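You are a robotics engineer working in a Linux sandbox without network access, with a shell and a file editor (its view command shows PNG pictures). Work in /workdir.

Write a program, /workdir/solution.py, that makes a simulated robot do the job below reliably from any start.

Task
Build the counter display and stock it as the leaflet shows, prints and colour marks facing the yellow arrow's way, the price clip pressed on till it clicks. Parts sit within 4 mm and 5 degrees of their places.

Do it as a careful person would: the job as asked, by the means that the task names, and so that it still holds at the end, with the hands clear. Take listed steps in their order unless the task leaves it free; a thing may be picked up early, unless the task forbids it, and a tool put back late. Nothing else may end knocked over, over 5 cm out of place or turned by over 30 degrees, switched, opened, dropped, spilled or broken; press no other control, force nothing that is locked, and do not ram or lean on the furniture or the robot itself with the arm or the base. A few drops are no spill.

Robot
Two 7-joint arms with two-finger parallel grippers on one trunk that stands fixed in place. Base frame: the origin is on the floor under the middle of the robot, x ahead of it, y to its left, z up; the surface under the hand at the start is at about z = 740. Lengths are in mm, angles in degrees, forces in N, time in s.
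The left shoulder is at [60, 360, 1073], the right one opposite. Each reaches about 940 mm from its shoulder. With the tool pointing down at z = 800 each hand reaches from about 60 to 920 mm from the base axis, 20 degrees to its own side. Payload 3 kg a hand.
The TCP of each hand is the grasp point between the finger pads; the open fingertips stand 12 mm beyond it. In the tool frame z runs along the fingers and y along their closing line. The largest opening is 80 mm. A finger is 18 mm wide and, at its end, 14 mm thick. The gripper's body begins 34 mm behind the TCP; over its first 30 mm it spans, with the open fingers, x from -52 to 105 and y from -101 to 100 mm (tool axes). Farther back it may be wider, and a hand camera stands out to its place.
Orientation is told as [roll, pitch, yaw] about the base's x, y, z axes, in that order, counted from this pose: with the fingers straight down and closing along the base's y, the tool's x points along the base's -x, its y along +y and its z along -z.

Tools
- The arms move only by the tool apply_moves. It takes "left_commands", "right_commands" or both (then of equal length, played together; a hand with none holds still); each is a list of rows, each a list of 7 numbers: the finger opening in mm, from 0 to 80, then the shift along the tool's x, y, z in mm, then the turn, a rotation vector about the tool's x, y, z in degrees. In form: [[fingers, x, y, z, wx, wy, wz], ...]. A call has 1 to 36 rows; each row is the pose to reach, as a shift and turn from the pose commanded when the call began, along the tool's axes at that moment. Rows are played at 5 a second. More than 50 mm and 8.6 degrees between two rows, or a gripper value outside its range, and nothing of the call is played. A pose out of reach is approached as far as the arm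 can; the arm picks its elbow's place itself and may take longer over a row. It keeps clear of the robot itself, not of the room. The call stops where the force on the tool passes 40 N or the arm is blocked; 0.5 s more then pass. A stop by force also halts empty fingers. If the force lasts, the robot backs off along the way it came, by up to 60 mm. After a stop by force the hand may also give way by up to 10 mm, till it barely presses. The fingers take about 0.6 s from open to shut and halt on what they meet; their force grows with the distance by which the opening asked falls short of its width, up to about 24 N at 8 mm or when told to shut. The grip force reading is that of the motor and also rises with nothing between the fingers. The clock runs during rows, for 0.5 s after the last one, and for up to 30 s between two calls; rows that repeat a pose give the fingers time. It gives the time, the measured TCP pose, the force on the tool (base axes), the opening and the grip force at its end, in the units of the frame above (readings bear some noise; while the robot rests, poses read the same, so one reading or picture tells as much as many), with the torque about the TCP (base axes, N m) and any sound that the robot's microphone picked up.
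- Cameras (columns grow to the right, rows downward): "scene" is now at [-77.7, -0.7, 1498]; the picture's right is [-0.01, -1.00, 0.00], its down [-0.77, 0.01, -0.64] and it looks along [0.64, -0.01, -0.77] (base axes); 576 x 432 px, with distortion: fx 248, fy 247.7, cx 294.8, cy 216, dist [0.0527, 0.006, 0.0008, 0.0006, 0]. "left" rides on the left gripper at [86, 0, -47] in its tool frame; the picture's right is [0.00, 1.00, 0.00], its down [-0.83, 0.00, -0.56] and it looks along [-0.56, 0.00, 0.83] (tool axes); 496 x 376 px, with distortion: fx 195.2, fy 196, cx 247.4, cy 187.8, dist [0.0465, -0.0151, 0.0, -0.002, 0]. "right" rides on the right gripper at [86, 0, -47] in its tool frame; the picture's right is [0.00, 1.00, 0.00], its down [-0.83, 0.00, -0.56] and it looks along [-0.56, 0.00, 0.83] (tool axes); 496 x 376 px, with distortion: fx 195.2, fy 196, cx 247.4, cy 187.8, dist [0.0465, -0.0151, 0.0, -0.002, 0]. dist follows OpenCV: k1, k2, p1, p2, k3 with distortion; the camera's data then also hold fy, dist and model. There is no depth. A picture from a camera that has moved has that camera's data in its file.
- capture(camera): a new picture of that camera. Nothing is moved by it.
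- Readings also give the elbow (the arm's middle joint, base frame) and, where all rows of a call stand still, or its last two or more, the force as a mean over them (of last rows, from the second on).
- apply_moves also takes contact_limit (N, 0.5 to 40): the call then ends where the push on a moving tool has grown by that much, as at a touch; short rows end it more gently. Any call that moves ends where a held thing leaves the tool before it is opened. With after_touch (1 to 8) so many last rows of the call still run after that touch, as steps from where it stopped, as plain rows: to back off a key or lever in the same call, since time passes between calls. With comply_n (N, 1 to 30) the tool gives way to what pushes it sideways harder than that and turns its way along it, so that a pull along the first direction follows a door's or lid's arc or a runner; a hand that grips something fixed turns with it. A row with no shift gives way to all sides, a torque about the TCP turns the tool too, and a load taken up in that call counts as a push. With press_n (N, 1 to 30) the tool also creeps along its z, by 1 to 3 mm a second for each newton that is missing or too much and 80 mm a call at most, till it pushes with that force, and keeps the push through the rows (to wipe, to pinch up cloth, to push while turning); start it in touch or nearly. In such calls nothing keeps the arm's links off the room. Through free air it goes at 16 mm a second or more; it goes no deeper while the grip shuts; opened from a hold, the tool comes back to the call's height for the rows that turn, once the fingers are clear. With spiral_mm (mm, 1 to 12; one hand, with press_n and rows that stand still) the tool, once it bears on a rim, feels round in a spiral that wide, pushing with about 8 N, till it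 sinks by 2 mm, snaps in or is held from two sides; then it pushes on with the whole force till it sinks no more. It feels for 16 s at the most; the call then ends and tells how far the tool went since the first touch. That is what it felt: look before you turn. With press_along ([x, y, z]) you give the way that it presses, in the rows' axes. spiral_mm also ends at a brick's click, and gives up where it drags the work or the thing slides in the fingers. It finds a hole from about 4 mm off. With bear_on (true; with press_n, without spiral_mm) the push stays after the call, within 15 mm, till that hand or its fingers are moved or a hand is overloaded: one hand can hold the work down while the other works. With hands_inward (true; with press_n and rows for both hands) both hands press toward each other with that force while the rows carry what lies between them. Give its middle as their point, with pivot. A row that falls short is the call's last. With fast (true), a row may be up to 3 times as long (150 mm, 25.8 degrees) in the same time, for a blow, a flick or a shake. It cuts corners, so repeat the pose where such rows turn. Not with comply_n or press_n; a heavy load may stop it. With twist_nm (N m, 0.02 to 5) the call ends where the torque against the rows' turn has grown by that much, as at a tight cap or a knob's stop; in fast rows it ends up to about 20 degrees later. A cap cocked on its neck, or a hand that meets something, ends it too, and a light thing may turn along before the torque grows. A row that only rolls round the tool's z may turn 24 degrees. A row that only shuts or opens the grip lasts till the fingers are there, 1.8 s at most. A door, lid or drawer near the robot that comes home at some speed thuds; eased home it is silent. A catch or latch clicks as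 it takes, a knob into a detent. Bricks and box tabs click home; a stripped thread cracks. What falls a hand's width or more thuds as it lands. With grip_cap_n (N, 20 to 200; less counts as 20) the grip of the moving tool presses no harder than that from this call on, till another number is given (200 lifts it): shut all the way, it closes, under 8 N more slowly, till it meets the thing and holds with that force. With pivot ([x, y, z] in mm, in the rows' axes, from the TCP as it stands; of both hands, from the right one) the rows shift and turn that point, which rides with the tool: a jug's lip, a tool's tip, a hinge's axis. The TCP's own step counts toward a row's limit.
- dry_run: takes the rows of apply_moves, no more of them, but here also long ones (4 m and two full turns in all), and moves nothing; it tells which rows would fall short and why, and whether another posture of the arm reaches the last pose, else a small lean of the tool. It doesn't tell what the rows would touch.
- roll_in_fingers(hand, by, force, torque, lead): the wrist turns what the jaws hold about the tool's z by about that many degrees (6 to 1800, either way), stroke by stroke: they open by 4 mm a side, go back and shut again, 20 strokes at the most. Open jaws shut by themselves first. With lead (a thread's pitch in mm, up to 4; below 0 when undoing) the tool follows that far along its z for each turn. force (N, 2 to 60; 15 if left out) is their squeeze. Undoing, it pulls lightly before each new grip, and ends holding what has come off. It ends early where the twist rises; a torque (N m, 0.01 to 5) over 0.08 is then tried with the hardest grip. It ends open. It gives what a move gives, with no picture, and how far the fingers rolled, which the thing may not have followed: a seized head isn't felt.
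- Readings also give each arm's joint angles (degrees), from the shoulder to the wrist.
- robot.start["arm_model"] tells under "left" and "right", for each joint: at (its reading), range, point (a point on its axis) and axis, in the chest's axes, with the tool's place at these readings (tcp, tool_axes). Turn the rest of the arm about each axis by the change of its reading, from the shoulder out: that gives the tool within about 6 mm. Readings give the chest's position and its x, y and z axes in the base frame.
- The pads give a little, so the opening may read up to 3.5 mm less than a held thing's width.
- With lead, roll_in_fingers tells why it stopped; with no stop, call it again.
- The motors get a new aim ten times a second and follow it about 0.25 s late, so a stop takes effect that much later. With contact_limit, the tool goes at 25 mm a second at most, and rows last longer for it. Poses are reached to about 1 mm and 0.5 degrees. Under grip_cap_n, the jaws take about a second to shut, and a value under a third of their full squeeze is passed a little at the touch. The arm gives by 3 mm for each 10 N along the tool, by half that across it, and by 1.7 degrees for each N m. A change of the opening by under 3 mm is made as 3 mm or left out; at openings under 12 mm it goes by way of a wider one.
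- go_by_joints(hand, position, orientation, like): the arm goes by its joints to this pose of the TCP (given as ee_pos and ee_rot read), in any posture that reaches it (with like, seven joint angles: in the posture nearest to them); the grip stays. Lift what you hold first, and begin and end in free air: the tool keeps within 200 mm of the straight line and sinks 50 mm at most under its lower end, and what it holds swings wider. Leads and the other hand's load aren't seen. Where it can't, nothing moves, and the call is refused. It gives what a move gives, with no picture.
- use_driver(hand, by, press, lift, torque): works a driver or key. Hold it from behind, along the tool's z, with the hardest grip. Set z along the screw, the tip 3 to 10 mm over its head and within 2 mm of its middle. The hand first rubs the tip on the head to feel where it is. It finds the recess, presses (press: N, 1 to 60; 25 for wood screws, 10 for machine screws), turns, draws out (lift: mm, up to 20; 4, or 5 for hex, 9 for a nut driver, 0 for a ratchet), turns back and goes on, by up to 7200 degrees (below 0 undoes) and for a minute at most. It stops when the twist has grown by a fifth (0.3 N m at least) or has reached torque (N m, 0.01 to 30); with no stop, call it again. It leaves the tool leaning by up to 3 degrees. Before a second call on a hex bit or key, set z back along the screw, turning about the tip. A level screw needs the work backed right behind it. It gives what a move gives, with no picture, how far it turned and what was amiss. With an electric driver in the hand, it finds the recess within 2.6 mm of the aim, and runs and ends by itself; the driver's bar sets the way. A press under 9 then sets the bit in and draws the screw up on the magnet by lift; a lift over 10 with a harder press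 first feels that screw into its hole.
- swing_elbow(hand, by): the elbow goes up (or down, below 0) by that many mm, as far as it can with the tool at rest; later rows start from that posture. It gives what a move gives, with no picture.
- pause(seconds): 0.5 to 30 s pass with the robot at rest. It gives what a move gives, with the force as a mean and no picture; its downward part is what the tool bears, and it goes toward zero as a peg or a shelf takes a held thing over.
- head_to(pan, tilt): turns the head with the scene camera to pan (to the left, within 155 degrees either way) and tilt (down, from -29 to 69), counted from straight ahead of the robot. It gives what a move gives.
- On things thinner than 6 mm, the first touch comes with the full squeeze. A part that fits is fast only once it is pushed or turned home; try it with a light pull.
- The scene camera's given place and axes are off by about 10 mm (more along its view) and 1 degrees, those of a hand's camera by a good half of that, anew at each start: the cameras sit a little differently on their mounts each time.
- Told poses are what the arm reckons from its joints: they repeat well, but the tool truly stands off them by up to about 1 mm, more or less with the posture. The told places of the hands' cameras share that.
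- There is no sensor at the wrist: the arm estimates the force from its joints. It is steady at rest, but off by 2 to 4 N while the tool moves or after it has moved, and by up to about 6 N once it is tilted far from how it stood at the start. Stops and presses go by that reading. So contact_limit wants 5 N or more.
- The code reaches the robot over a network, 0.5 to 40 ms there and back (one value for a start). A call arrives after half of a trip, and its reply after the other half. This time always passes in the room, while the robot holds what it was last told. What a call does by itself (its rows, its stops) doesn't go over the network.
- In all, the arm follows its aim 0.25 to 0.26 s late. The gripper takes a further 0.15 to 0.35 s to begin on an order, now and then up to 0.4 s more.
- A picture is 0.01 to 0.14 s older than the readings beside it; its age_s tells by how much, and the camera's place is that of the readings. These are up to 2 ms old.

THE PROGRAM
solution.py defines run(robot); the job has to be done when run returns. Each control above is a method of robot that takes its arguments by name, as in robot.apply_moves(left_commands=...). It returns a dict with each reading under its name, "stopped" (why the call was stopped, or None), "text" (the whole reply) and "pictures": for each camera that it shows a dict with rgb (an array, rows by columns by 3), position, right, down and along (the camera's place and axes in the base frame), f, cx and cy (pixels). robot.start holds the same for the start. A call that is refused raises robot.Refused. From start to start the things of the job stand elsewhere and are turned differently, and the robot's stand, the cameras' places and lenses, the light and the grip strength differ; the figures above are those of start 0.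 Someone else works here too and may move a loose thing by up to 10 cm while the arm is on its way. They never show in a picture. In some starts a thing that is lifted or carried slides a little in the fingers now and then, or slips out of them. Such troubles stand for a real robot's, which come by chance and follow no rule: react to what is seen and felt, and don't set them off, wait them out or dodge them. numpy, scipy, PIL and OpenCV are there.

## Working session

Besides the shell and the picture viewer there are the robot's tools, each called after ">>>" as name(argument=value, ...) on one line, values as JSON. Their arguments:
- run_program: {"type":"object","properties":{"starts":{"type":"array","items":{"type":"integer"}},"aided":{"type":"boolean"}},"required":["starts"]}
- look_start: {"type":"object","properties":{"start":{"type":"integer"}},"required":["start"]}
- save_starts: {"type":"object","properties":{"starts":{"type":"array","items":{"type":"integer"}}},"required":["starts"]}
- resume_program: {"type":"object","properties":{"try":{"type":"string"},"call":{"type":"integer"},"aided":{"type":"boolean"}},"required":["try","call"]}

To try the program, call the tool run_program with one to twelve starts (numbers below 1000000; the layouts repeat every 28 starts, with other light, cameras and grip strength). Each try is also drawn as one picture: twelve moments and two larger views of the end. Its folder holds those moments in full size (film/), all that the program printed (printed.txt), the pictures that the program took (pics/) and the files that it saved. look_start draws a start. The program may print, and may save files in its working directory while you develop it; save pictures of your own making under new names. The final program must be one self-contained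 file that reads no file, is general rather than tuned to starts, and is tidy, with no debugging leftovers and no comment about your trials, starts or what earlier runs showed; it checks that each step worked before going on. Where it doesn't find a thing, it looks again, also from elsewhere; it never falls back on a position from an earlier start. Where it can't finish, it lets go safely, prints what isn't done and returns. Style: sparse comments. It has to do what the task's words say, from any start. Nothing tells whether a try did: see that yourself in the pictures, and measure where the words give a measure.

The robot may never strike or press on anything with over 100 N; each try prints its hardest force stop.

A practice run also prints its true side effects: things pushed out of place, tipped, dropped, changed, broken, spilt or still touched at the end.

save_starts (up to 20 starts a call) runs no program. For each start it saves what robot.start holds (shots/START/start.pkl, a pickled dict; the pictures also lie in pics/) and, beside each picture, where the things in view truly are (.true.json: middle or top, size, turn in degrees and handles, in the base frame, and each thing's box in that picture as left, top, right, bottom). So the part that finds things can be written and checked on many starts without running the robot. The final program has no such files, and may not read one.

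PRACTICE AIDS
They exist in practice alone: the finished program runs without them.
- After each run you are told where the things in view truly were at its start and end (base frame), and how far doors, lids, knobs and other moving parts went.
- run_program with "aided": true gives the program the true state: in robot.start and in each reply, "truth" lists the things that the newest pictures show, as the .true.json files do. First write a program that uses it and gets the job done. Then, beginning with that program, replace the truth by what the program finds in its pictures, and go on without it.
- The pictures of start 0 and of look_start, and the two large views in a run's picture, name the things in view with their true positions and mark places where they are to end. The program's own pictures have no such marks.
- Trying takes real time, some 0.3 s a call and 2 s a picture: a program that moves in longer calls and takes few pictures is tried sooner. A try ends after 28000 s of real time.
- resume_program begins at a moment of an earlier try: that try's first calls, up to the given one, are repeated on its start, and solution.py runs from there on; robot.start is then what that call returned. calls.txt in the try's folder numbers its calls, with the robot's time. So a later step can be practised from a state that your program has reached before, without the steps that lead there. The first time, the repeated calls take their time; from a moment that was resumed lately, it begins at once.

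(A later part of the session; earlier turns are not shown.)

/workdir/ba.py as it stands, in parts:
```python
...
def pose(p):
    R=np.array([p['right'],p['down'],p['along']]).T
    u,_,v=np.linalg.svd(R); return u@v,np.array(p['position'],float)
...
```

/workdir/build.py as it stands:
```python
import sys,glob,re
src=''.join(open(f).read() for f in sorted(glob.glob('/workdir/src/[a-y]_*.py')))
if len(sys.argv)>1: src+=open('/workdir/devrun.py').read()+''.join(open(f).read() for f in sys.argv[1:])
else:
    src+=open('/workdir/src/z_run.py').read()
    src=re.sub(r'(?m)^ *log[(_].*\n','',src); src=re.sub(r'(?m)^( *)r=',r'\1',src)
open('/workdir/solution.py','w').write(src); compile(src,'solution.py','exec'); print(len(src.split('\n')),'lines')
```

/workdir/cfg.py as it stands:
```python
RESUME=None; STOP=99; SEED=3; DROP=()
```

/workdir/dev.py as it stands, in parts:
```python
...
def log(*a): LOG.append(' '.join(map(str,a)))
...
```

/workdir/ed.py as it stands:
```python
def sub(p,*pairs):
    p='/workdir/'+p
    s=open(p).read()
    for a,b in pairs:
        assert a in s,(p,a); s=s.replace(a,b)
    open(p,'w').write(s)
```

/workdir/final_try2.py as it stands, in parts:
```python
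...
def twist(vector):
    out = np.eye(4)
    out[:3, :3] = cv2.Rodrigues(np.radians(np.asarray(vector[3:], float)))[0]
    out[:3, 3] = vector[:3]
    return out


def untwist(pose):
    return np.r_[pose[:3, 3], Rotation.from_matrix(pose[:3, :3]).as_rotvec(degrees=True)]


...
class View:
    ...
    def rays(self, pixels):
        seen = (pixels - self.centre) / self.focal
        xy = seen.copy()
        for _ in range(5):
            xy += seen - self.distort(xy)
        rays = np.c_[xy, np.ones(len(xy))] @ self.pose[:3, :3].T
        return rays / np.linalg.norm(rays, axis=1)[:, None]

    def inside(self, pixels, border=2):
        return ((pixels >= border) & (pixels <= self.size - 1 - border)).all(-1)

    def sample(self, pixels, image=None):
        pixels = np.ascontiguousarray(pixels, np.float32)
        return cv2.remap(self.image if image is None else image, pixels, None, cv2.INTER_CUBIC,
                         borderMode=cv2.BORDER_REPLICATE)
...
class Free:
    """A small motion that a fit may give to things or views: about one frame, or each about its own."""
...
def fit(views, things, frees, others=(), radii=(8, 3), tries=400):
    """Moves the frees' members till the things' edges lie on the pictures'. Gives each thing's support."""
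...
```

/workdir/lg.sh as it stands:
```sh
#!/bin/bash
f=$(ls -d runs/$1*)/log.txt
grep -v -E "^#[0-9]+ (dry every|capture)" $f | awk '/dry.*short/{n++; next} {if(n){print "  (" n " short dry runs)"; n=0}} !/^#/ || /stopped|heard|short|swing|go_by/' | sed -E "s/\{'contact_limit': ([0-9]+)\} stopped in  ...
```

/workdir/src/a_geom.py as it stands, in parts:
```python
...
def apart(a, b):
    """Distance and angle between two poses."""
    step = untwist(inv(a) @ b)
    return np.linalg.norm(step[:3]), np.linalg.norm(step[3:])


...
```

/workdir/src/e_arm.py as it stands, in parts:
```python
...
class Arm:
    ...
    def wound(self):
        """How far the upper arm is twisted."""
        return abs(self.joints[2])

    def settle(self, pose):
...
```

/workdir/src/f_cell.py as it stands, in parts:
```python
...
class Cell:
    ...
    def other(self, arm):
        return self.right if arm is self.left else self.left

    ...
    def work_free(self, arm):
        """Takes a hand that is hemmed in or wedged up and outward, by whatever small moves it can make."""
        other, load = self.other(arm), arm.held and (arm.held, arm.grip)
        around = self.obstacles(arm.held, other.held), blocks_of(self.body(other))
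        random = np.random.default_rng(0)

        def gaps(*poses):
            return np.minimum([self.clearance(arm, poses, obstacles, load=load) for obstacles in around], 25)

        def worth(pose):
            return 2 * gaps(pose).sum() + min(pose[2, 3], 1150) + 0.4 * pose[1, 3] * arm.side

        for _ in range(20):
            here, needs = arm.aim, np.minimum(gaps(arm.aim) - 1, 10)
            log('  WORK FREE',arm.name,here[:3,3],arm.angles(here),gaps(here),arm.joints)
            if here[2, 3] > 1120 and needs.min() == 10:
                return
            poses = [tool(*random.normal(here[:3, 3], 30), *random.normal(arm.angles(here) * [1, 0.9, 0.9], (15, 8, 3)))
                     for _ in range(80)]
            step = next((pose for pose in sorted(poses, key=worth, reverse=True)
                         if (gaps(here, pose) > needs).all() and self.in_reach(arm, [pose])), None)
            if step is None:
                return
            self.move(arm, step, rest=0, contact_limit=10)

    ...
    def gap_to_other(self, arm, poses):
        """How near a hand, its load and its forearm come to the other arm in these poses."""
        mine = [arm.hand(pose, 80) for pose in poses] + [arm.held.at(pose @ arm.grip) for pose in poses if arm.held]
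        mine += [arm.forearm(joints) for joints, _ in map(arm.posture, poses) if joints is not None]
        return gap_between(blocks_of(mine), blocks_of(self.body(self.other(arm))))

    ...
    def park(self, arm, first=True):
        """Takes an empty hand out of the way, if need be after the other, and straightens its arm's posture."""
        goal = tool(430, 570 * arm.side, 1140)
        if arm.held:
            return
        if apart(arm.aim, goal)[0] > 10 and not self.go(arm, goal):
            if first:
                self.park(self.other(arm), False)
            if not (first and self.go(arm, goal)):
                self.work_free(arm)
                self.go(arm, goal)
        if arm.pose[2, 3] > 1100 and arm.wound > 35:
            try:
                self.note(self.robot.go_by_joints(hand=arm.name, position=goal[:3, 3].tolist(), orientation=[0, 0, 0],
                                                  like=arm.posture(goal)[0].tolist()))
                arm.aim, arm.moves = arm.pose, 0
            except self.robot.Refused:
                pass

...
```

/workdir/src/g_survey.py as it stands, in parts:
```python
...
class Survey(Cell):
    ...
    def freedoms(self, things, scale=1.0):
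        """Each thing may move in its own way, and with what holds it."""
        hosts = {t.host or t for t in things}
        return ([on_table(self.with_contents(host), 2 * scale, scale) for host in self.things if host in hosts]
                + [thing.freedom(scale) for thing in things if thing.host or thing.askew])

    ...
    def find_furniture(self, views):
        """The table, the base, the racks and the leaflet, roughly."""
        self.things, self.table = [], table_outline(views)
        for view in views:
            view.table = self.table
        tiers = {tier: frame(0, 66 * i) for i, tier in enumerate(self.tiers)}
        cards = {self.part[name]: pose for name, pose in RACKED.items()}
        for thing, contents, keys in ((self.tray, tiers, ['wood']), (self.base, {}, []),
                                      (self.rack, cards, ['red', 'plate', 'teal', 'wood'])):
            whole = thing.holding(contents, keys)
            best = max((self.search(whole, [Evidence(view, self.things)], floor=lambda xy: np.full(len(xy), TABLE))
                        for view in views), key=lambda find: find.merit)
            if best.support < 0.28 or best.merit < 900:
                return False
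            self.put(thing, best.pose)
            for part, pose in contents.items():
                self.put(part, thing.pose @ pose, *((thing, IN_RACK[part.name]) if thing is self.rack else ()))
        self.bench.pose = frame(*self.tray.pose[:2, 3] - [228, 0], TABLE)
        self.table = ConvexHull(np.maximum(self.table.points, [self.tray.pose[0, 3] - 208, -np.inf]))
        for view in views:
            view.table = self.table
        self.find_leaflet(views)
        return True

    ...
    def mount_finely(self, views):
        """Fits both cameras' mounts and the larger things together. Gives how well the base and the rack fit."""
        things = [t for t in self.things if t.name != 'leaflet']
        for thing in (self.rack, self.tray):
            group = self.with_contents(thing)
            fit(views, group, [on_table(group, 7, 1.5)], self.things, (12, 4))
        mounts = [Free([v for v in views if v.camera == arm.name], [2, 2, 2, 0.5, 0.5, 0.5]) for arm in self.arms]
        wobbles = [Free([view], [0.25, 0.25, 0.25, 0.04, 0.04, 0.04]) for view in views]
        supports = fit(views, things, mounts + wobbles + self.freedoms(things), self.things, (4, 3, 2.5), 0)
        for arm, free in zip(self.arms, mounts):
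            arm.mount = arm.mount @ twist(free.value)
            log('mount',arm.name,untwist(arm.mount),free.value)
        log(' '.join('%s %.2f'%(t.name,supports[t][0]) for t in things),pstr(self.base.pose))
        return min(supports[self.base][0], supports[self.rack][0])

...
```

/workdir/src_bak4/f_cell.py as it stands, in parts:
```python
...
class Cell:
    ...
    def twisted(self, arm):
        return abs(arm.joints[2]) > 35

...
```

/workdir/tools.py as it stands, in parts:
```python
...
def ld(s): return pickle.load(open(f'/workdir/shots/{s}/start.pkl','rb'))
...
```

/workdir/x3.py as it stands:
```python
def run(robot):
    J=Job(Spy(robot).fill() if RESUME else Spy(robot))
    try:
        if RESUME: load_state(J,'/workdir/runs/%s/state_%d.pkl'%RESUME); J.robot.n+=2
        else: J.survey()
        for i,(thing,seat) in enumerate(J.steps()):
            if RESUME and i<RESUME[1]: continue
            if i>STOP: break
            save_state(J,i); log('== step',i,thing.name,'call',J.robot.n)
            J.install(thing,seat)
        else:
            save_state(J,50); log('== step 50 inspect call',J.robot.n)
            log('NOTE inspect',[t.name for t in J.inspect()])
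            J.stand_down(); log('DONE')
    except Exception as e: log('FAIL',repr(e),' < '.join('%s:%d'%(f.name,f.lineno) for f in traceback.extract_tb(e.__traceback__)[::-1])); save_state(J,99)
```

```bash
cd /workdir && python - <<'E'
from ed import sub
sub('src/g_survey.py',('''        mounts = [Free([v for v in views if v.camera == arm.name], [2, 2, 2, 0.5, 0.5, 0.5]) for arm in self.arms]
        wobbles = [Free([view], [0.25, 0.25, 0.25, 0.04, 0.04, 0.04]) for view in views]
        supports = fit(views, things, mounts + wobbles + self.freedoms(things), self.things, (4, 3, 2.5), 0)
        for arm, free in zip(self.arms, mounts):
            arm.mount = arm.mount @ twist(free.value)
            log('mount',arm.name,untwist(arm.mount),free.value)
''','''        for _ in range(5):
            mounts = [Free([v for v in views if v.camera == arm.name], [2, 2, 2, 0.5, 0.5, 0.5]) for arm in self.arms]
            wobbles = [Free([view], [0.25, 0.25, 0.25, 0.04, 0.04, 0.04]) for view in views]
            self.remount(views)
            supports = fit(views, things, mounts + wobbles + self.freedoms(things), self.things, (4, 3, 2.5), 0)
            for arm, free in zip(self.arms, mounts):
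                arm.mount = arm.mount @ twist(free.value)
                log('mount',arm.name,untwist(arm.mount),free.value)
            if max(abs(free.value).max() for free in mounts) < 0.5:
                break
'''),('''            for view in views:
                view.pose = view.told @ (self.left if view.camera == 'left' else self.right).mount
            tiers''','''            self.remount(views)
            tiers'''),('''        for view in views:
            view.pose = view.told @ arm.mount

''','''        self.remount(views)

    def remount(self, views):
        for view in views:
            view.pose = view.told @ (self.left if view.camera == 'left' else self.right).mount

'''))
E
./lg.sh 048_start155 190 | awk '/== step 3/{f=1} /== step 4/{f=0} f' | grep -v "cross\|search\|turns\|tumbled" | head -70; python -c "
from dev import *
s=ld(0); print(s['arm_model']['left']['range'])"
```

```text
== step 3 brace call 177
 plan header left 8.5 (20.0 0.0 86.0 | 0.0 15.0 0.0) of 1503
 recheck header 0.40 [-0.1 -0.1 0. -0. 0. 0.2]
 plan brace left 7.3 (-60.0 0.0 42.0 | 0.0 8.0 0.0) of 22
 recheck brace 0.39 [-0.2 -0.4 -0. 0.1 0. -0.1]
 held still 0.99 0.45 0.54 slid 0.98 0.46 0.57 [ 1. -0. 0. -0.1 0.5 0.2]
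 held still 1.16 0.49 0.68 slid 1.12 0.49 0.70 [-0.2 0.1 -0.5 0.6 0. 0.3]
 sight brace [ 0. 0. -0.3 0.2 -0. -0.1] brace 0.56/272 base 0.45/931 near wi 0.50/763 far win 0.53/283
#216 apply l t376 n20 [355.8, 158.7, 836.6] [-1.8, 7.4, 0.4] w 3.5 F [-2.5, 0.3, 1.1] cl8 STOP row 16
 lowered brace left 11.5
 held still 0.85 0.41 0.45 slid 1.03 0.47 0.68 [ 0.4 0. -0.4 -0.4 -4.3 0.2]
 sight brace [ 0.1 -0.2 -0.4 0.4 -4.4 0.1] brace 0.63/260 base 0.44/847 near wi 0.51/687 far win 0.51/285
 held still 1.14 0.50 0.64 slid 1.09 0.50 0.65 [-1.7 0.6 -0.3 -0.4 0.1 -0.2]
 sight brace [-2. 0.3 -0.3 0.3 -0. -0.5] brace 0.53/274 base 0.40/835 near wi 0.44/705 far win 0.50/311
 held still 1.09 0.52 0.58 slid 1.05 0.52 0.59 [-0. 0.1 0.7 -1.2 0.1 0.1]
 sight brace [-0. -0.1 0.6 -0.1 0. 0.1] brace 0.51/287 base 0.39/1019 near wi 0.43/642 far win 0.49/303
#229 apply l t391 n20 [359.0, 158.7, 836.7] [-2.0, 12.0, 0.4] w 3.5 F [-1.8, -1.5, 0.9] cl8 STOP row 16
 lowered brace left 11.3
 held still 0.88 0.45 0.45 slid 1.04 0.50 0.66 [ 0.5 -0. 0.1 0.3 -4.3 0.4]
 sight brace [ 0.2 -0.2 -0. 0.3 -4.5 0.4] brace 0.67/196 base 0.37/927 near wi 0.46/623 far win 0.47/313
 held still 1.12 0.50 0.62 slid 1.08 0.50 0.64 [-0.3 -0. 0. 0.3 -0.1 -0.2]
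 sight brace [-0.8 -0.1 -0.7 0.4 -0.2 -0.1] brace 0.63/198 base 0.39/1009 near wi 0.43/620 far win 0.49/280
#239 apply l t402 n20 [361.8, 158.5, 835.8] [-1.8, 16.8, 1.5] w 3.5 F [0.1, -0.4, 0.7] cl8 STOP row 16
 lowered brace left 10.9
 held still 0.80 0.45 0.36 slid 1.08 0.51 0.68 [-0.2 -0. 0.5 0.2 -5. 0.2]
 sight brace [-0.1 -0.1 0.4 0.2 -5. 0.2] brace 0.68/187 base 0.38/991 near wi 0.40/622 far win 0.46/291
 REHOVER
 held still 0.78 0.34 0.44 slid 0.76 0.38 0.51 [ 1.3 -0.2 2.7 0.2 4.5 0.3]
 REGRIP brace (770.0 200.0 740.0 | 0.0 0.0 0.0) [ -2. -0.4 -1.2 1.7 -14.1 0.2]
 held still 0.71 0.29 0.43 slid 0.67 0.32 0.42 [ 1.5 0.1 -2.2 -0.1 -1.4 -0. ]
 sight brace [ 0.7 -0.1 0.4 -0. -0.3 -0. ] brace 0.45/59
#252 apply l t418 n13 [709.4, 199.8, 781.8] [0.7, 22.0, 2.0] w 3.5 F [-1.7, -1.4, 1.7] cl6 STOP row 9
 set down brace left 0.3
 held still 0.92 0.37 0.58 slid 0.87 0.39 0.57 [ 2.9 1.1 0.6 -0. 2.3 0.6]
 held still 1.04 0.47 0.58 slid 1.01 0.47 0.61 [-1. 1.3 0.9 -0.7 -0.4 -0.1]
 sight brace [-0.9 1.3 0.7 -0.7 -0.4 -0. ] brace 0.58/303 base 0.36/889 near wi 0.46/774 far win 0.52/318
#268 apply l t439 n20 [364.0, 158.0, 848.6] [-2.4, 8.3, -1.0] w 3.5 F [-2.5, 0.5, 0.1] cl8 STOP row 14
 lowered brace left 22.5
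 held still 1.12 0.50 0.63 slid 1.07 0.50 0.64 [ 0.4 -0.1 -0.2 0.2 -1. 0.3]
 sight brace [ 0.3 -0.1 -0.2 0.6 -1. 0.3] brace 0.61/280 base 0.34/857 near wi 0.46/705 far win 0.51/302
 held still 1.07 0.49 0.58 slid 1.04 0.49 0.61 [-0.1 0.2 0.3 -0.5 -0. -0.4]
 sight brace [-0.1 -0.2 0. 0.9 -0.1 0. ] brace 0.57/267 base 0.37/961 near wi 0.45/666 far win 0.48/350
#278 apply l t452 n20 [365.0, 158.4, 825.2] [-1.8, 9.4, 0.8] w 3.5 F [-1.1, -0.2, 1.8] cl8 STOP row 20
 lowered brace left -0.2
 held still 1.05 0.55 0.51 slid 1.04 0.55 0.55 [-2.3 0.2 0.6 -0.3 -0.1 0.3]
 sight brace [-2.3 -0. 0.1 -0.4 0. 0.2] brace 0.52/157 base 0.43/618 near wi 0.52/496 far win 0.53/244
 sits brace [2.8 0.3 0.3 0.3 0.2 0.2]
 placed brace 0.52/108
 sits brace [1.7 1. 0.5 0.4 0.1 0.1]
[[-164.0, 164.0], [-99.0, 99.0], [-164.0, 164.0], [6.0, 174.0], [-164.0, 164.0], [-33.0, 179.0], [-209.0, 119.0]]
```

```bash
cd /workdir && grep -n "def gap_between" -A8 src/a_geom.py; cat x6.py; python - <<'E'
from ed import sub
sub('src/e_arm.py',('''        """How far the upper arm is twisted."""
        return abs(self.joints[2])
''','''        """How far the upper arm is twisted, or the forearm beyond what is usual."""
        return max(abs(self.joints[2]), abs(self.joints[4]) - 70)
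'''))
sub('src/f_cell.py',('''        if arm.pose[2, 3] > 1100 and arm.wound > 35:
''','''        clear = not self.other(arm).held or self.gap_to_other(arm, [arm.aim, goal]) > 50
        if clear and arm.pose[2, 3] > 1100 and (arm.wound > 35 or apart(arm.aim, goal)[0] > 10):
'''),('min(pose[2, 3], 1150) + 0.4','min(pose[2, 3], 1190) + 0.4'),('here[2, 3] > 1120 and needs','here[2, 3] > 1150 and needs'))
E
grep -n "^6[12][0-9]\b\|^ *6[12][0-9] " runs/048_start150/calls.txt | cut -c1-100 | sed -n 12,20p; grep -n "step 14" runs/048_start150/*.txt | head -3
```

```text
252:def gap_between(first, second, far=40.0):
253-    """A lower bound of the distance between two sets of blocks; below zero they overlap."""
254-    (ca, ra, ha), (cb, rb, hb) = first, second
255-    ea, eb = (abs(ra) @ ha[..., None])[..., 0], (abs(rb) @ hb[..., None])[..., 0]
256-    i, j = np.nonzero((abs(ca[:, None] - cb) - ea[:, None] - eb).max(2) < far)
257-    if not len(i):
258-        return far
259-    a, b = ra[i].transpose(0, 2, 1), rb[j].transpose(0, 2, 1)
260-    axes = np.concatenate([a, b, np.cross(a[:, :, None], b[:, None]).reshape(-1, 9, 3)], 1)
def run(robot):
    J=Job(Spy(robot).fill()); wedge=abs(J.right.joints[2])>100
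    load_state(J,'/workdir/runs/'+('029_start15/state_14.pkl' if wedge else '030_start11/state_3.pkl'))
    for a in J.arms: a.aim,a.moves,a.asked=a.pose,0,80 if a.opening>5 else 0
    M=(frame(407,63,740,-1) if wedge else frame(433.6,-33,740,-97.7))@inv(J.base.pose)
    for t in J.with_contents(J.base): t.pose=M@t.pose
    if wedge: J.look(J.right,J.part['green lip balm'].corners,150,dip=45)
    else: J.forget(J.brace); J.scan(np.array([520.,-30]),110)
    for a in J.arms: J.park(a); print(a.name,a.pose[:3,3],a.joints)
621:621 1034.5 s capture
622:622 1034.6 s capture
623:623 1037.4 s apply_moves
624:624 1038.8 s apply_moves
625:625 1039.9 s apply_moves
626:626 1039.9 s capture
627:627 1042.1 s dry_run
628:628 1045.9 s apply_moves
629:629 1045.9 s dry_run
runs/048_start150/log.txt:970:== step 14 green lip balm call 626
```

```bash
cd /workdir && sed -i 's/self.gap_to_other(arm, \[arm.aim, goal\]) > 50/self.gap_to_other(arm, [arm.aim, goal]) > 35/' src/f_cell.py && echo "RESUME=('048_start150',14); STOP=99; SEED=3; DROP=()" > cfg.py && python build.py cfg.py devstate.py x3.py; cat lg.sh
```

```text
2808 lines
#!/bin/bash
f=$(ls -d runs/$1*)/log.txt
grep -v -E "^#[0-9]+ (dry every|capture)" $f | awk '/dry.*short/{n++; next} {if(n){print "  (" n " short dry runs)"; n=0}} !/^#/ || /stopped|heard|short|swing|go_by/' | sed -E "s/\{'contact_limit': ([0-9]+)\} stopped in (row [0-9]+).*/cl\1 STOP \2/; s/array//g; s/  +/ /g" | cut -c1-${2:-190}
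```

>>> resume_program(try="048_start150", call=626)

```text
start 150: the program ran to its end; ended at 1323 s after 207 calls; force stops 0; side effects: none; picture: runs/049_start150/film.png
truly, at the start (base frame, mm): display base middle [400.0, 140.0, 758.0], turned -90.0 degrees; stepped wing middle [354.0, 520.0, 849.0], turned -80.0 degrees; stepped wing middle [360.0, 483.0, 849.0], turned -80.0 degrees; back brace middle [372.0, 415.0, 777.0], turned 10.0 degrees; header card middle [366.0, 450.0, 799.0], turned 10.0 degrees; round topper middle [302.0, 347.0, 785.0], turned 10.0 degrees; lip balm tier middle [469.0, -150.0, 762.0], turned -90.0 degrees; lip balm carton middle [275.0, -149.0, 785.0], turned -90.0 degrees; lip balm carton middle [275.0, -37.0, 785.0], turned -90.0 degrees; lip balm carton middle [234.0, -314.0, 776.0], turned -45.0 degrees; serum tier middle [535.0, -150.0, 762.0], turned -90.0 degrees; serum bottle middle [275.0, -205.0, 788.0], turned -90.0 degrees; serum bottle middle [333.0, -182.0, 788.0], turned -90.0 degrees; serum bottle middle [275.0, -93.0, 788.0], turned -90.0 degrees; cream tier middle [397.0, -122.0, 762.0], turned 94.0 degrees; cream carton middle [380.0, -334.0, 782.0], turned 160.0 degrees
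truly, at the end (base frame, mm): display base middle [401.0, 140.0, 758.0], turned -90.0 degrees; stepped wing middle [415.0, 29.0, 844.0], turned -90.0 degrees; stepped wing middle [414.0, 252.0, 844.0], turned -90.0 degrees; header card middle [477.0, 141.0, 942.0], turned -90.0 degrees; round topper middle [478.0, 66.0, 990.0], turned -89.0 degrees; lip balm tier middle [346.0, 141.0, 793.0], turned -89.0 degrees; lip balm carton middle [345.0, 206.0, 822.0], turned -90.0 degrees; lip balm carton middle [347.0, 141.0, 822.0], turned -89.0 degrees; lip balm carton middle [347.0, 74.0, 822.0], turned -89.0 degrees; serum tier middle [395.0, 140.0, 829.0], turned -90.0 degrees; serum bottle middle [396.0, 206.0, 861.0], turned -176.0 degrees; serum bottle middle [395.0, 140.0, 861.0], turned 84.0 degrees; serum bottle middle [396.0, 74.0, 861.0], turned -156.0 degrees; cream tier middle [444.0, 140.0, 865.0], turned -90.0 degrees; cream carton middle [445.0, 206.0, 900.0], turned -89.0 degrees; cream carton middle [444.0, 141.0, 900.0], turned -89.0 degrees
```

```bash
cd /workdir && ./lg.sh 049 170 | grep -v "held still\|cross\|sight\|search\|turns\|tumbled\|sits\|placed" | head -40; echo "RESUME=None; STOP=0; SEED=3; DROP=()" > cfg.py && python build.py cfg.py devstate.py x3.py
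```

```text
== step 14 green lip balm call 628
 (4 short dry runs)
 WORK FREE left [346.5 206.4 896.8] [-179.8 39.3 0. ] [22. 25.] [ 9.3 -19.6 16.9 169.8 -120. 13.1 -35.6]
 WORK FREE left [305.1 266.4 925.2] [-185.4 28.8 -2.9] [25. 25.] [ -21.9 -38. 32.4 172.8 -126.5 -17.7 -43.4]
 (1 short dry runs)
 WORK FREE left [325.8 292.2 992.1] [-186.2 35.5 -3. ] [25. 25.] [ -22.5 -46.9 22.2 169.1 -135.5 -25.2 -42.7]
 (1 short dry runs)
 WORK FREE left [ 324.5 344.5 1043.5] [-187. 33.8 -7.6] [25. 25.] [ -23.7 -48. 15.8 161.5 -154.7 -32.8 -31.5]
 WORK FREE left [ 334.6 306. 1114.7] [-187.4 49.8 -9.4] [25. 25.] [ -20.3 -62.1 18.5 159.6 -150.4 -32.3 -24.8]
 (12 short dry runs)
 WORK FREE left [ 360. 335.9 1138.4] [-190.1 45.8 -4.8] [25. 25.] [ -8.4 -48.6 3.9 150.8 -163.9 -32.7 -22.7]
 (10 short dry runs)
 WORK FREE left [ 375.6 360.3 1165. ] [-194.9 52.9 -8.4] [25. 25.] [ -8.3 -49.7 -4.2 150.4 -158.6 -29.1 -37.2]
 (4 short dry runs)
#675 go_by l t1069 n0 [430.4, 569.9, 1140.4] [0.1, 0.0, 0.0] w 36.1 F [-1.4, -0.9, -0.1] {'hand': 'left'} 
 plan green lip balm right 4.1 (0.0 0.0 67.5 | 90.0 -9.0 0.0) of 23
 recheck green lip balm 0.82 [-1.2 0.1 0. 0. 0. 0.2]
 lowered green lip balm left 0.6
== step 15 yellow lip balm call 703
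 plan yellow lip balm left 9.0 (0.0 0.0 61.0 | -90.0 -30.0 0.0) of 78
 recheck yellow lip balm 0.54 [2.2 6.1 0. 0. 0. 0.1]
#719 apply l t1138 n12 [366.8, -399.1, 801.8] [-45.0, -29.9, 0.3] w 21.0 F [-1.7, -0.5, 1.0] cl6 STOP row 9
 set down yellow lip balm left -0.9
#728 go_by l t1153 n0 [430.1, 569.9, 1139.8] [-0.1, 0.1, -0.2] w 36.1 F [-0.9, -1.6, 0.3] {'hand': 'left'} 
 plan yellow lip balm right 2.4 (0.0 0.0 61.0 | 90.0 -18.0 0.0) of 19
 recheck yellow lip balm 0.73 [-3.6 -2.1 0. 0. 0. -0.2]
 lowered yellow lip balm left 0.3
== step 16 header call 753
 plan header left 3.5 (40.0 0.0 86.0 | 0.0 15.0 0.0) of 31
 recheck header 0.69 [-2.8 1.9 -0. 2.6 -0. 0. ]
 lowered header left -1.3
== step 17 topper call 783
 (2 short dry runs)
 plan topper right 4.2 (0.0 -3.9 19.0 | 180.0 0.0 0.0) of 8
 recheck topper 0.57 [ 1.4 -1.3 0.1 -0.3 -0. 0.5]
 lowered topper left -1.2
== step 50 inspect call 819
#822 go_by r t1307 n0 [429.8, -570.4, 1139.5] [-0.2, 0.0, -0.1] w 21.6 F [-1.8, 0.0, -0.9] {'hand': 'right'} 
 inspect base 0.29/280 brace 0.35/13 header 0.53/330 near win 0.58/64 far wing 0.55/97 topper 0.76/100 cream ti 0.46/332 lip balm 0.65/400 serum ti 0.68/402 pink cre 0.65
NOTE inspect []
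2808 lines
```

>>> run_program(starts=[132,104,160])

```text
start 132: the program ran to its end; ended at 169 s after 98 calls; force stops 0; side effects: none; picture: runs/050_start132/film.png
truly, at the start (base frame, mm): display base middle [423.0, 30.0, 758.0], turned -92.0 degrees; stepped wing middle [419.0, 392.0, 849.0], turned -94.0 degrees; stepped wing middle [417.0, 355.0, 849.0], turned -94.0 degrees; back brace middle [412.0, 286.0, 777.0], turned -4.0 degrees; header card middle [414.0, 321.0, 799.0], turned -4.0 degrees; round topper middle [329.0, 235.0, 785.0], turned -4.0 degrees; lip balm tier middle [462.0, -260.0, 762.0], turned -90.0 degrees; lip balm carton middle [268.0, -260.0, 785.0], turned -90.0 degrees; lip balm carton middle [268.0, -148.0, 785.0], turned -90.0 degrees; lip balm carton middle [235.0, -471.0, 751.0], turned -2.0 degrees; serum tier middle [528.0, -260.0, 762.0], turned -90.0 degrees; serum bottle middle [268.0, -316.0, 788.0], turned -90.0 degrees; serum bottle middle [326.0, -293.0, 788.0], turned -90.0 degrees; serum bottle middle [268.0, -204.0, 788.0], turned -90.0 degrees; cream tier middle [396.0, -260.0, 762.0], turned -90.0 degrees; cream carton middle [327.0, -428.0, 782.0], turned 27.0 degrees
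truly, at the end (base frame, mm): display base middle [425.0, 31.0, 758.0], turned -93.0 degrees; stepped wing middle [419.0, 390.0, 849.0], turned -94.0 degrees; stepped wing middle [417.0, 355.0, 849.0], turned -94.0 degrees; back brace middle [412.0, 286.0, 777.0], turned -4.0 degrees; header card middle [414.0, 321.0, 799.0], turned -4.0 degrees; round topper middle [329.0, 235.0, 785.0], turned -4.0 degrees; lip balm tier middle [462.0, -260.0, 762.0], turned -90.0 degrees; lip balm carton middle [268.0, -260.0, 785.0], turned -90.0 degrees; lip balm carton middle [268.0, -148.0, 785.0], turned -90.0 degrees; lip balm carton middle [235.0, -471.0, 751.0], turned -2.0 degrees; serum tier middle [528.0, -260.0, 762.0], turned -90.0 degrees; serum bottle middle [268.0, -316.0, 788.0], turned -90.0 degrees; serum bottle middle [326.0, -293.0, 788.0], turned -90.0 degrees; serum bottle middle [268.0, -204.0, 788.0], turned -90.0 degrees; cream tier middle [396.0, -260.0, 762.0], turned -90.0 degrees; cream carton middle [327.0, -428.0, 782.0], turned 27.0 degrees

start 104: the program ran to its end; ended at 170 s after 99 calls; force stops 0; side effects: none; picture: runs/050_start104/film.png
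truly, at the start (base frame, mm): display base middle [423.0, 30.0, 758.0], turned -92.0 degrees; stepped wing middle [419.0, 392.0, 849.0], turned -93.0 degrees; stepped wing middle [416.0, 355.0, 849.0], turned -93.0 degrees; back brace middle [412.0, 286.0, 777.0], turned -3.0 degrees; header card middle [414.0, 321.0, 799.0], turned -3.0 degrees; round topper middle [329.0, 236.0, 785.0], turned -3.0 degrees; lip balm tier middle [462.0, -260.0, 762.0], turned -90.0 degrees; lip balm carton middle [268.0, -260.0, 785.0], turned -90.0 degrees; lip balm carton middle [268.0, -148.0, 785.0], turned -90.0 degrees; lip balm carton middle [235.0, -471.0, 751.0], turned -2.0 degrees; serum tier middle [528.0, -260.0, 762.0], turned -90.0 degrees; serum bottle middle [268.0, -316.0, 788.0], turned -90.0 degrees; serum bottle middle [326.0, -293.0, 788.0], turned -90.0 degrees; serum bottle middle [268.0, -204.0, 788.0], turned -90.0 degrees; cream tier middle [396.0, -260.0, 762.0], turned -90.0 degrees; cream carton middle [328.0, -428.0, 782.0], turned 27.0 degrees
truly, at the end (base frame, mm): display base middle [424.0, 29.0, 758.0], turned -92.0 degrees; stepped wing middle [419.0, 391.0, 849.0], turned -93.0 degrees; stepped wing middle [417.0, 356.0, 849.0], turned -93.0 degrees; back brace middle [412.0, 286.0, 777.0], turned -3.0 degrees; header card middle [414.0, 321.0, 799.0], turned -3.0 degrees; round topper middle [329.0, 236.0, 785.0], turned -3.0 degrees; lip balm tier middle [462.0, -260.0, 762.0], turned -90.0 degrees; lip balm carton middle [268.0, -260.0, 785.0], turned -90.0 degrees; lip balm carton middle [268.0, -148.0, 785.0], turned -90.0 degrees; lip balm carton middle [235.0, -471.0, 751.0], turned -2.0 degrees; serum tier middle [528.0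, -260.0, 762.0], turned -90.0 degrees; serum bottle middle [268.0, -316.0, 788.0], turned -90.0 degrees; serum bottle middle [326.0, -293.0, 788.0], turned -90.0 degrees; serum bottle middle [268.0, -204.0, 788.0], turned -90.0 degrees; cream tier middle [396.0, -260.0, 762.0], turned -90.0 degrees; cream carton middle [328.0, -428.0, 782.0], turned 27.0 degrees

start 160: the program ran to its end; ended at 169 s after 100 calls; force stops 0; side effects: none; picture: runs/050_start160/film.png
truly, at the start (base frame, mm): display base middle [423.0, 30.0, 758.0], turned -92.0 degrees; stepped wing middle [419.0, 392.0, 849.0], turned -93.0 degrees; stepped wing middle [416.0, 355.0, 849.0], turned -93.0 degrees; back brace middle [412.0, 286.0, 777.0], turned -3.0 degrees; header card middle [414.0, 321.0, 799.0], turned -3.0 degrees; round topper middle [329.0, 236.0, 785.0], turned -3.0 degrees; lip balm tier middle [462.0, -260.0, 762.0], turned -90.0 degrees; lip balm carton middle [268.0, -260.0, 785.0], turned -90.0 degrees; lip balm carton middle [268.0, -148.0, 785.0], turned -90.0 degrees; serum tier middle [528.0, -260.0, 762.0], turned -90.0 degrees; serum bottle middle [268.0, -316.0, 788.0], turned -90.0 degrees; serum bottle middle [326.0, -293.0, 788.0], turned -90.0 degrees; serum bottle middle [268.0, -204.0, 788.0], turned -90.0 degrees; cream tier middle [396.0, -260.0, 762.0], turned -90.0 degrees; cream carton middle [328.0, -428.0, 782.0], turned 27.0 degrees; cream carton middle [326.0, -161.0, 791.0], turned -90.0 degrees
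truly, at the end (base frame, mm): display base middle [426.0, 29.0, 758.0], turned -92.0 degrees; stepped wing middle [419.0, 391.0, 849.0], turned -93.0 degrees; stepped wing middle [416.0, 356.0, 849.0], turned -93.0 degrees; back brace middle [412.0, 286.0, 777.0], turned -3.0 degrees; header card middle [414.0, 321.0, 799.0], turned -3.0 degrees; round topper middle [329.0, 236.0, 785.0], turned -3.0 degrees; lip balm tier middle [462.0, -260.0, 762.0], turned -90.0 degrees; lip balm carton middle [268.0, -260.0, 785.0], turned -90.0 degrees; lip balm carton middle [268.0, -148.0, 785.0], turned -90.0 degrees; lip balm carton middle [235.0, -471.0, 751.0], turned -2.0 degrees; serum tier middle [528.0, -260.0, 762.0], turned -90.0 degrees; serum bottle middle [268.0, -316.0, 788.0], turned -90.0 degrees; serum bottle middle [326.0, -293.0, 788.0], turned -90.0 degrees; serum bottle middle [268.0, -204.0, 788.0], turned -90.0 degrees; cream tier middle [396.0, -260.0, 762.0], turned -90.0 degrees; cream carton middle [328.0, -428.0, 782.0], turned 27.0 degrees
```

```bash
cd /workdir && for s in 132 104 160; do ./lg.sh 050_start$s 170 | awk '/found clip/{print} /== step 0/{f=1} f' | grep -v "held still\|cross\|search\|turns\|tumbled"; echo; done
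```

```text
 found clip 1068 0.34 0.53 (269.5 228.9 745.4 | 86.5 0.0 90.0) 
 found clip 2577 0.42 0.85 (266.6 229.4 753.7 | 86.5 0.0 67.5) askew
== step 0 clip call 50
 plan clip left 14.1 (-51.4 15.7 -7.3 | 28.0 0.0 -90.0) of 12
 recheck clip 0.75 [-1.4 1.1 -0.4 -0.7 0. -0.1]
 sight clip [-1. 0.1 0.8 -0.8 0.3 1.3] clip 0.71/153
 taker sees [ 0.3 -0.9 0.9 0.2 -0.1 0.1] (np.float64(0.703946651532057), 102)
 sight clip [ 1.1 0.6 -0.4 0.6 -0.4 0.1] clip 0.71/169 base 0.55/1475
#88 apply r t159 n7 [316.0, 35.3, 779.4] [87.3, 0.2, 0.6] w 10.3 F [0.6, 0.1, 0.7] cl8 STOP row 5
 lowered clip left 2.6
#93 apply r t164 n2 [316.2, 36.3, 777.8] [87.3, 0.1, 0.5] w 10.3 F [-2.9, -3.4, 17.9] heard: snap
 placed clip 0.81/115
 sits clip [0.4 0.3 1. 0. 0.2 0.1]

 found clip 1648 0.40 0.60 (269.9 229.6 745.4 | 86.4 0.0 90.0) 
 found clip 2725 0.47 0.82 (267.7 229.6 755.0 | 86.4 -0.4 66.5) askew
== step 0 clip call 52
 plan clip left 13.8 (-51.2 15.7 -7.2 | 27.6 0.0 -90.0) of 13
 recheck clip 0.73 [-0.9 0.1 -1. -0.2 0.2 -0.4]
 sight clip [-0.6 0.2 0.2 -0. -0.3 0. ] clip 0.77/136
 taker sees [ 0.2 0.2 0.5 0. 0. -0. ] (np.float64(0.7969092380833487), 82)
 sight clip [-0. 0.2 0.2 -0. -0.2 -0.1] clip 0.76/156 base 0.57/1533
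#89 apply r t160 n7 [316.3, 34.2, 778.8] [87.4, 0.1, 0.0] w 10.3 F [-0.1, 0.3, 1.0] cl8 STOP row 7
 lowered clip left 1.8
#94 apply r t165 n2 [316.2, 34.5, 777.5] [87.4, 0.1, -0.1] w 10.3 F [-0.9, -1.4, 17.0] heard: snap
 placed clip 0.77/99
 sits clip [0.1 0. 1.1 0.2 0.2 0.2]

 found clip 1341 0.31 0.58 (269.3 229.7 745.4 | 86.5 0.0 90.0) 
 found clip 2653 0.39 0.81 (266.6 229.9 754.4 | 86.6 -0.2 65.9) askew
== step 0 clip call 50
 plan clip left 14.9 (-52.0 17.0 -7.2 | 27.8 0.0 -90.0) of 11
 recheck clip 0.76 [-0.9 0.6 -0.2 -0.1 -0. -0.2]
 sight clip [ 0. 0.3 0.6 -0.4 -0.3 0.3] clip 0.73/205
 taker sees [ 0.3 -0. 0.6 0.1 -0. 0. ] (np.float64(0.7082486404139571), 140)
 sight clip [ 0.8 0.9 -0.4 0.1 -0.2 -0. ] clip 0.77/207 base 0.61/1387
#90 apply r t160 n7 [316.9, 36.2, 779.1] [87.6, 0.0, 0.0] w 10.2 F [3.9, -1.1, 0.6] cl8 STOP row 6
 lowered clip left 2.2
#95 apply r t164 n2 [317.4, 36.3, 777.5] [87.6, 0.0, -0.1] w 10.2 F [-1.4, -4.2, 18.0] heard: snap
 placed clip 0.83/136
 sits clip [0.2 0.1 0.8 0.4 0. 0.2]
```

```bash
cd /workdir && cp -r src src_bak5 && echo "RESUME=None; STOP=99; SEED=3; DROP=()" > cfg.py && python build.py cfg.py devstate.py x3.py
```

```text
2808 lines
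```

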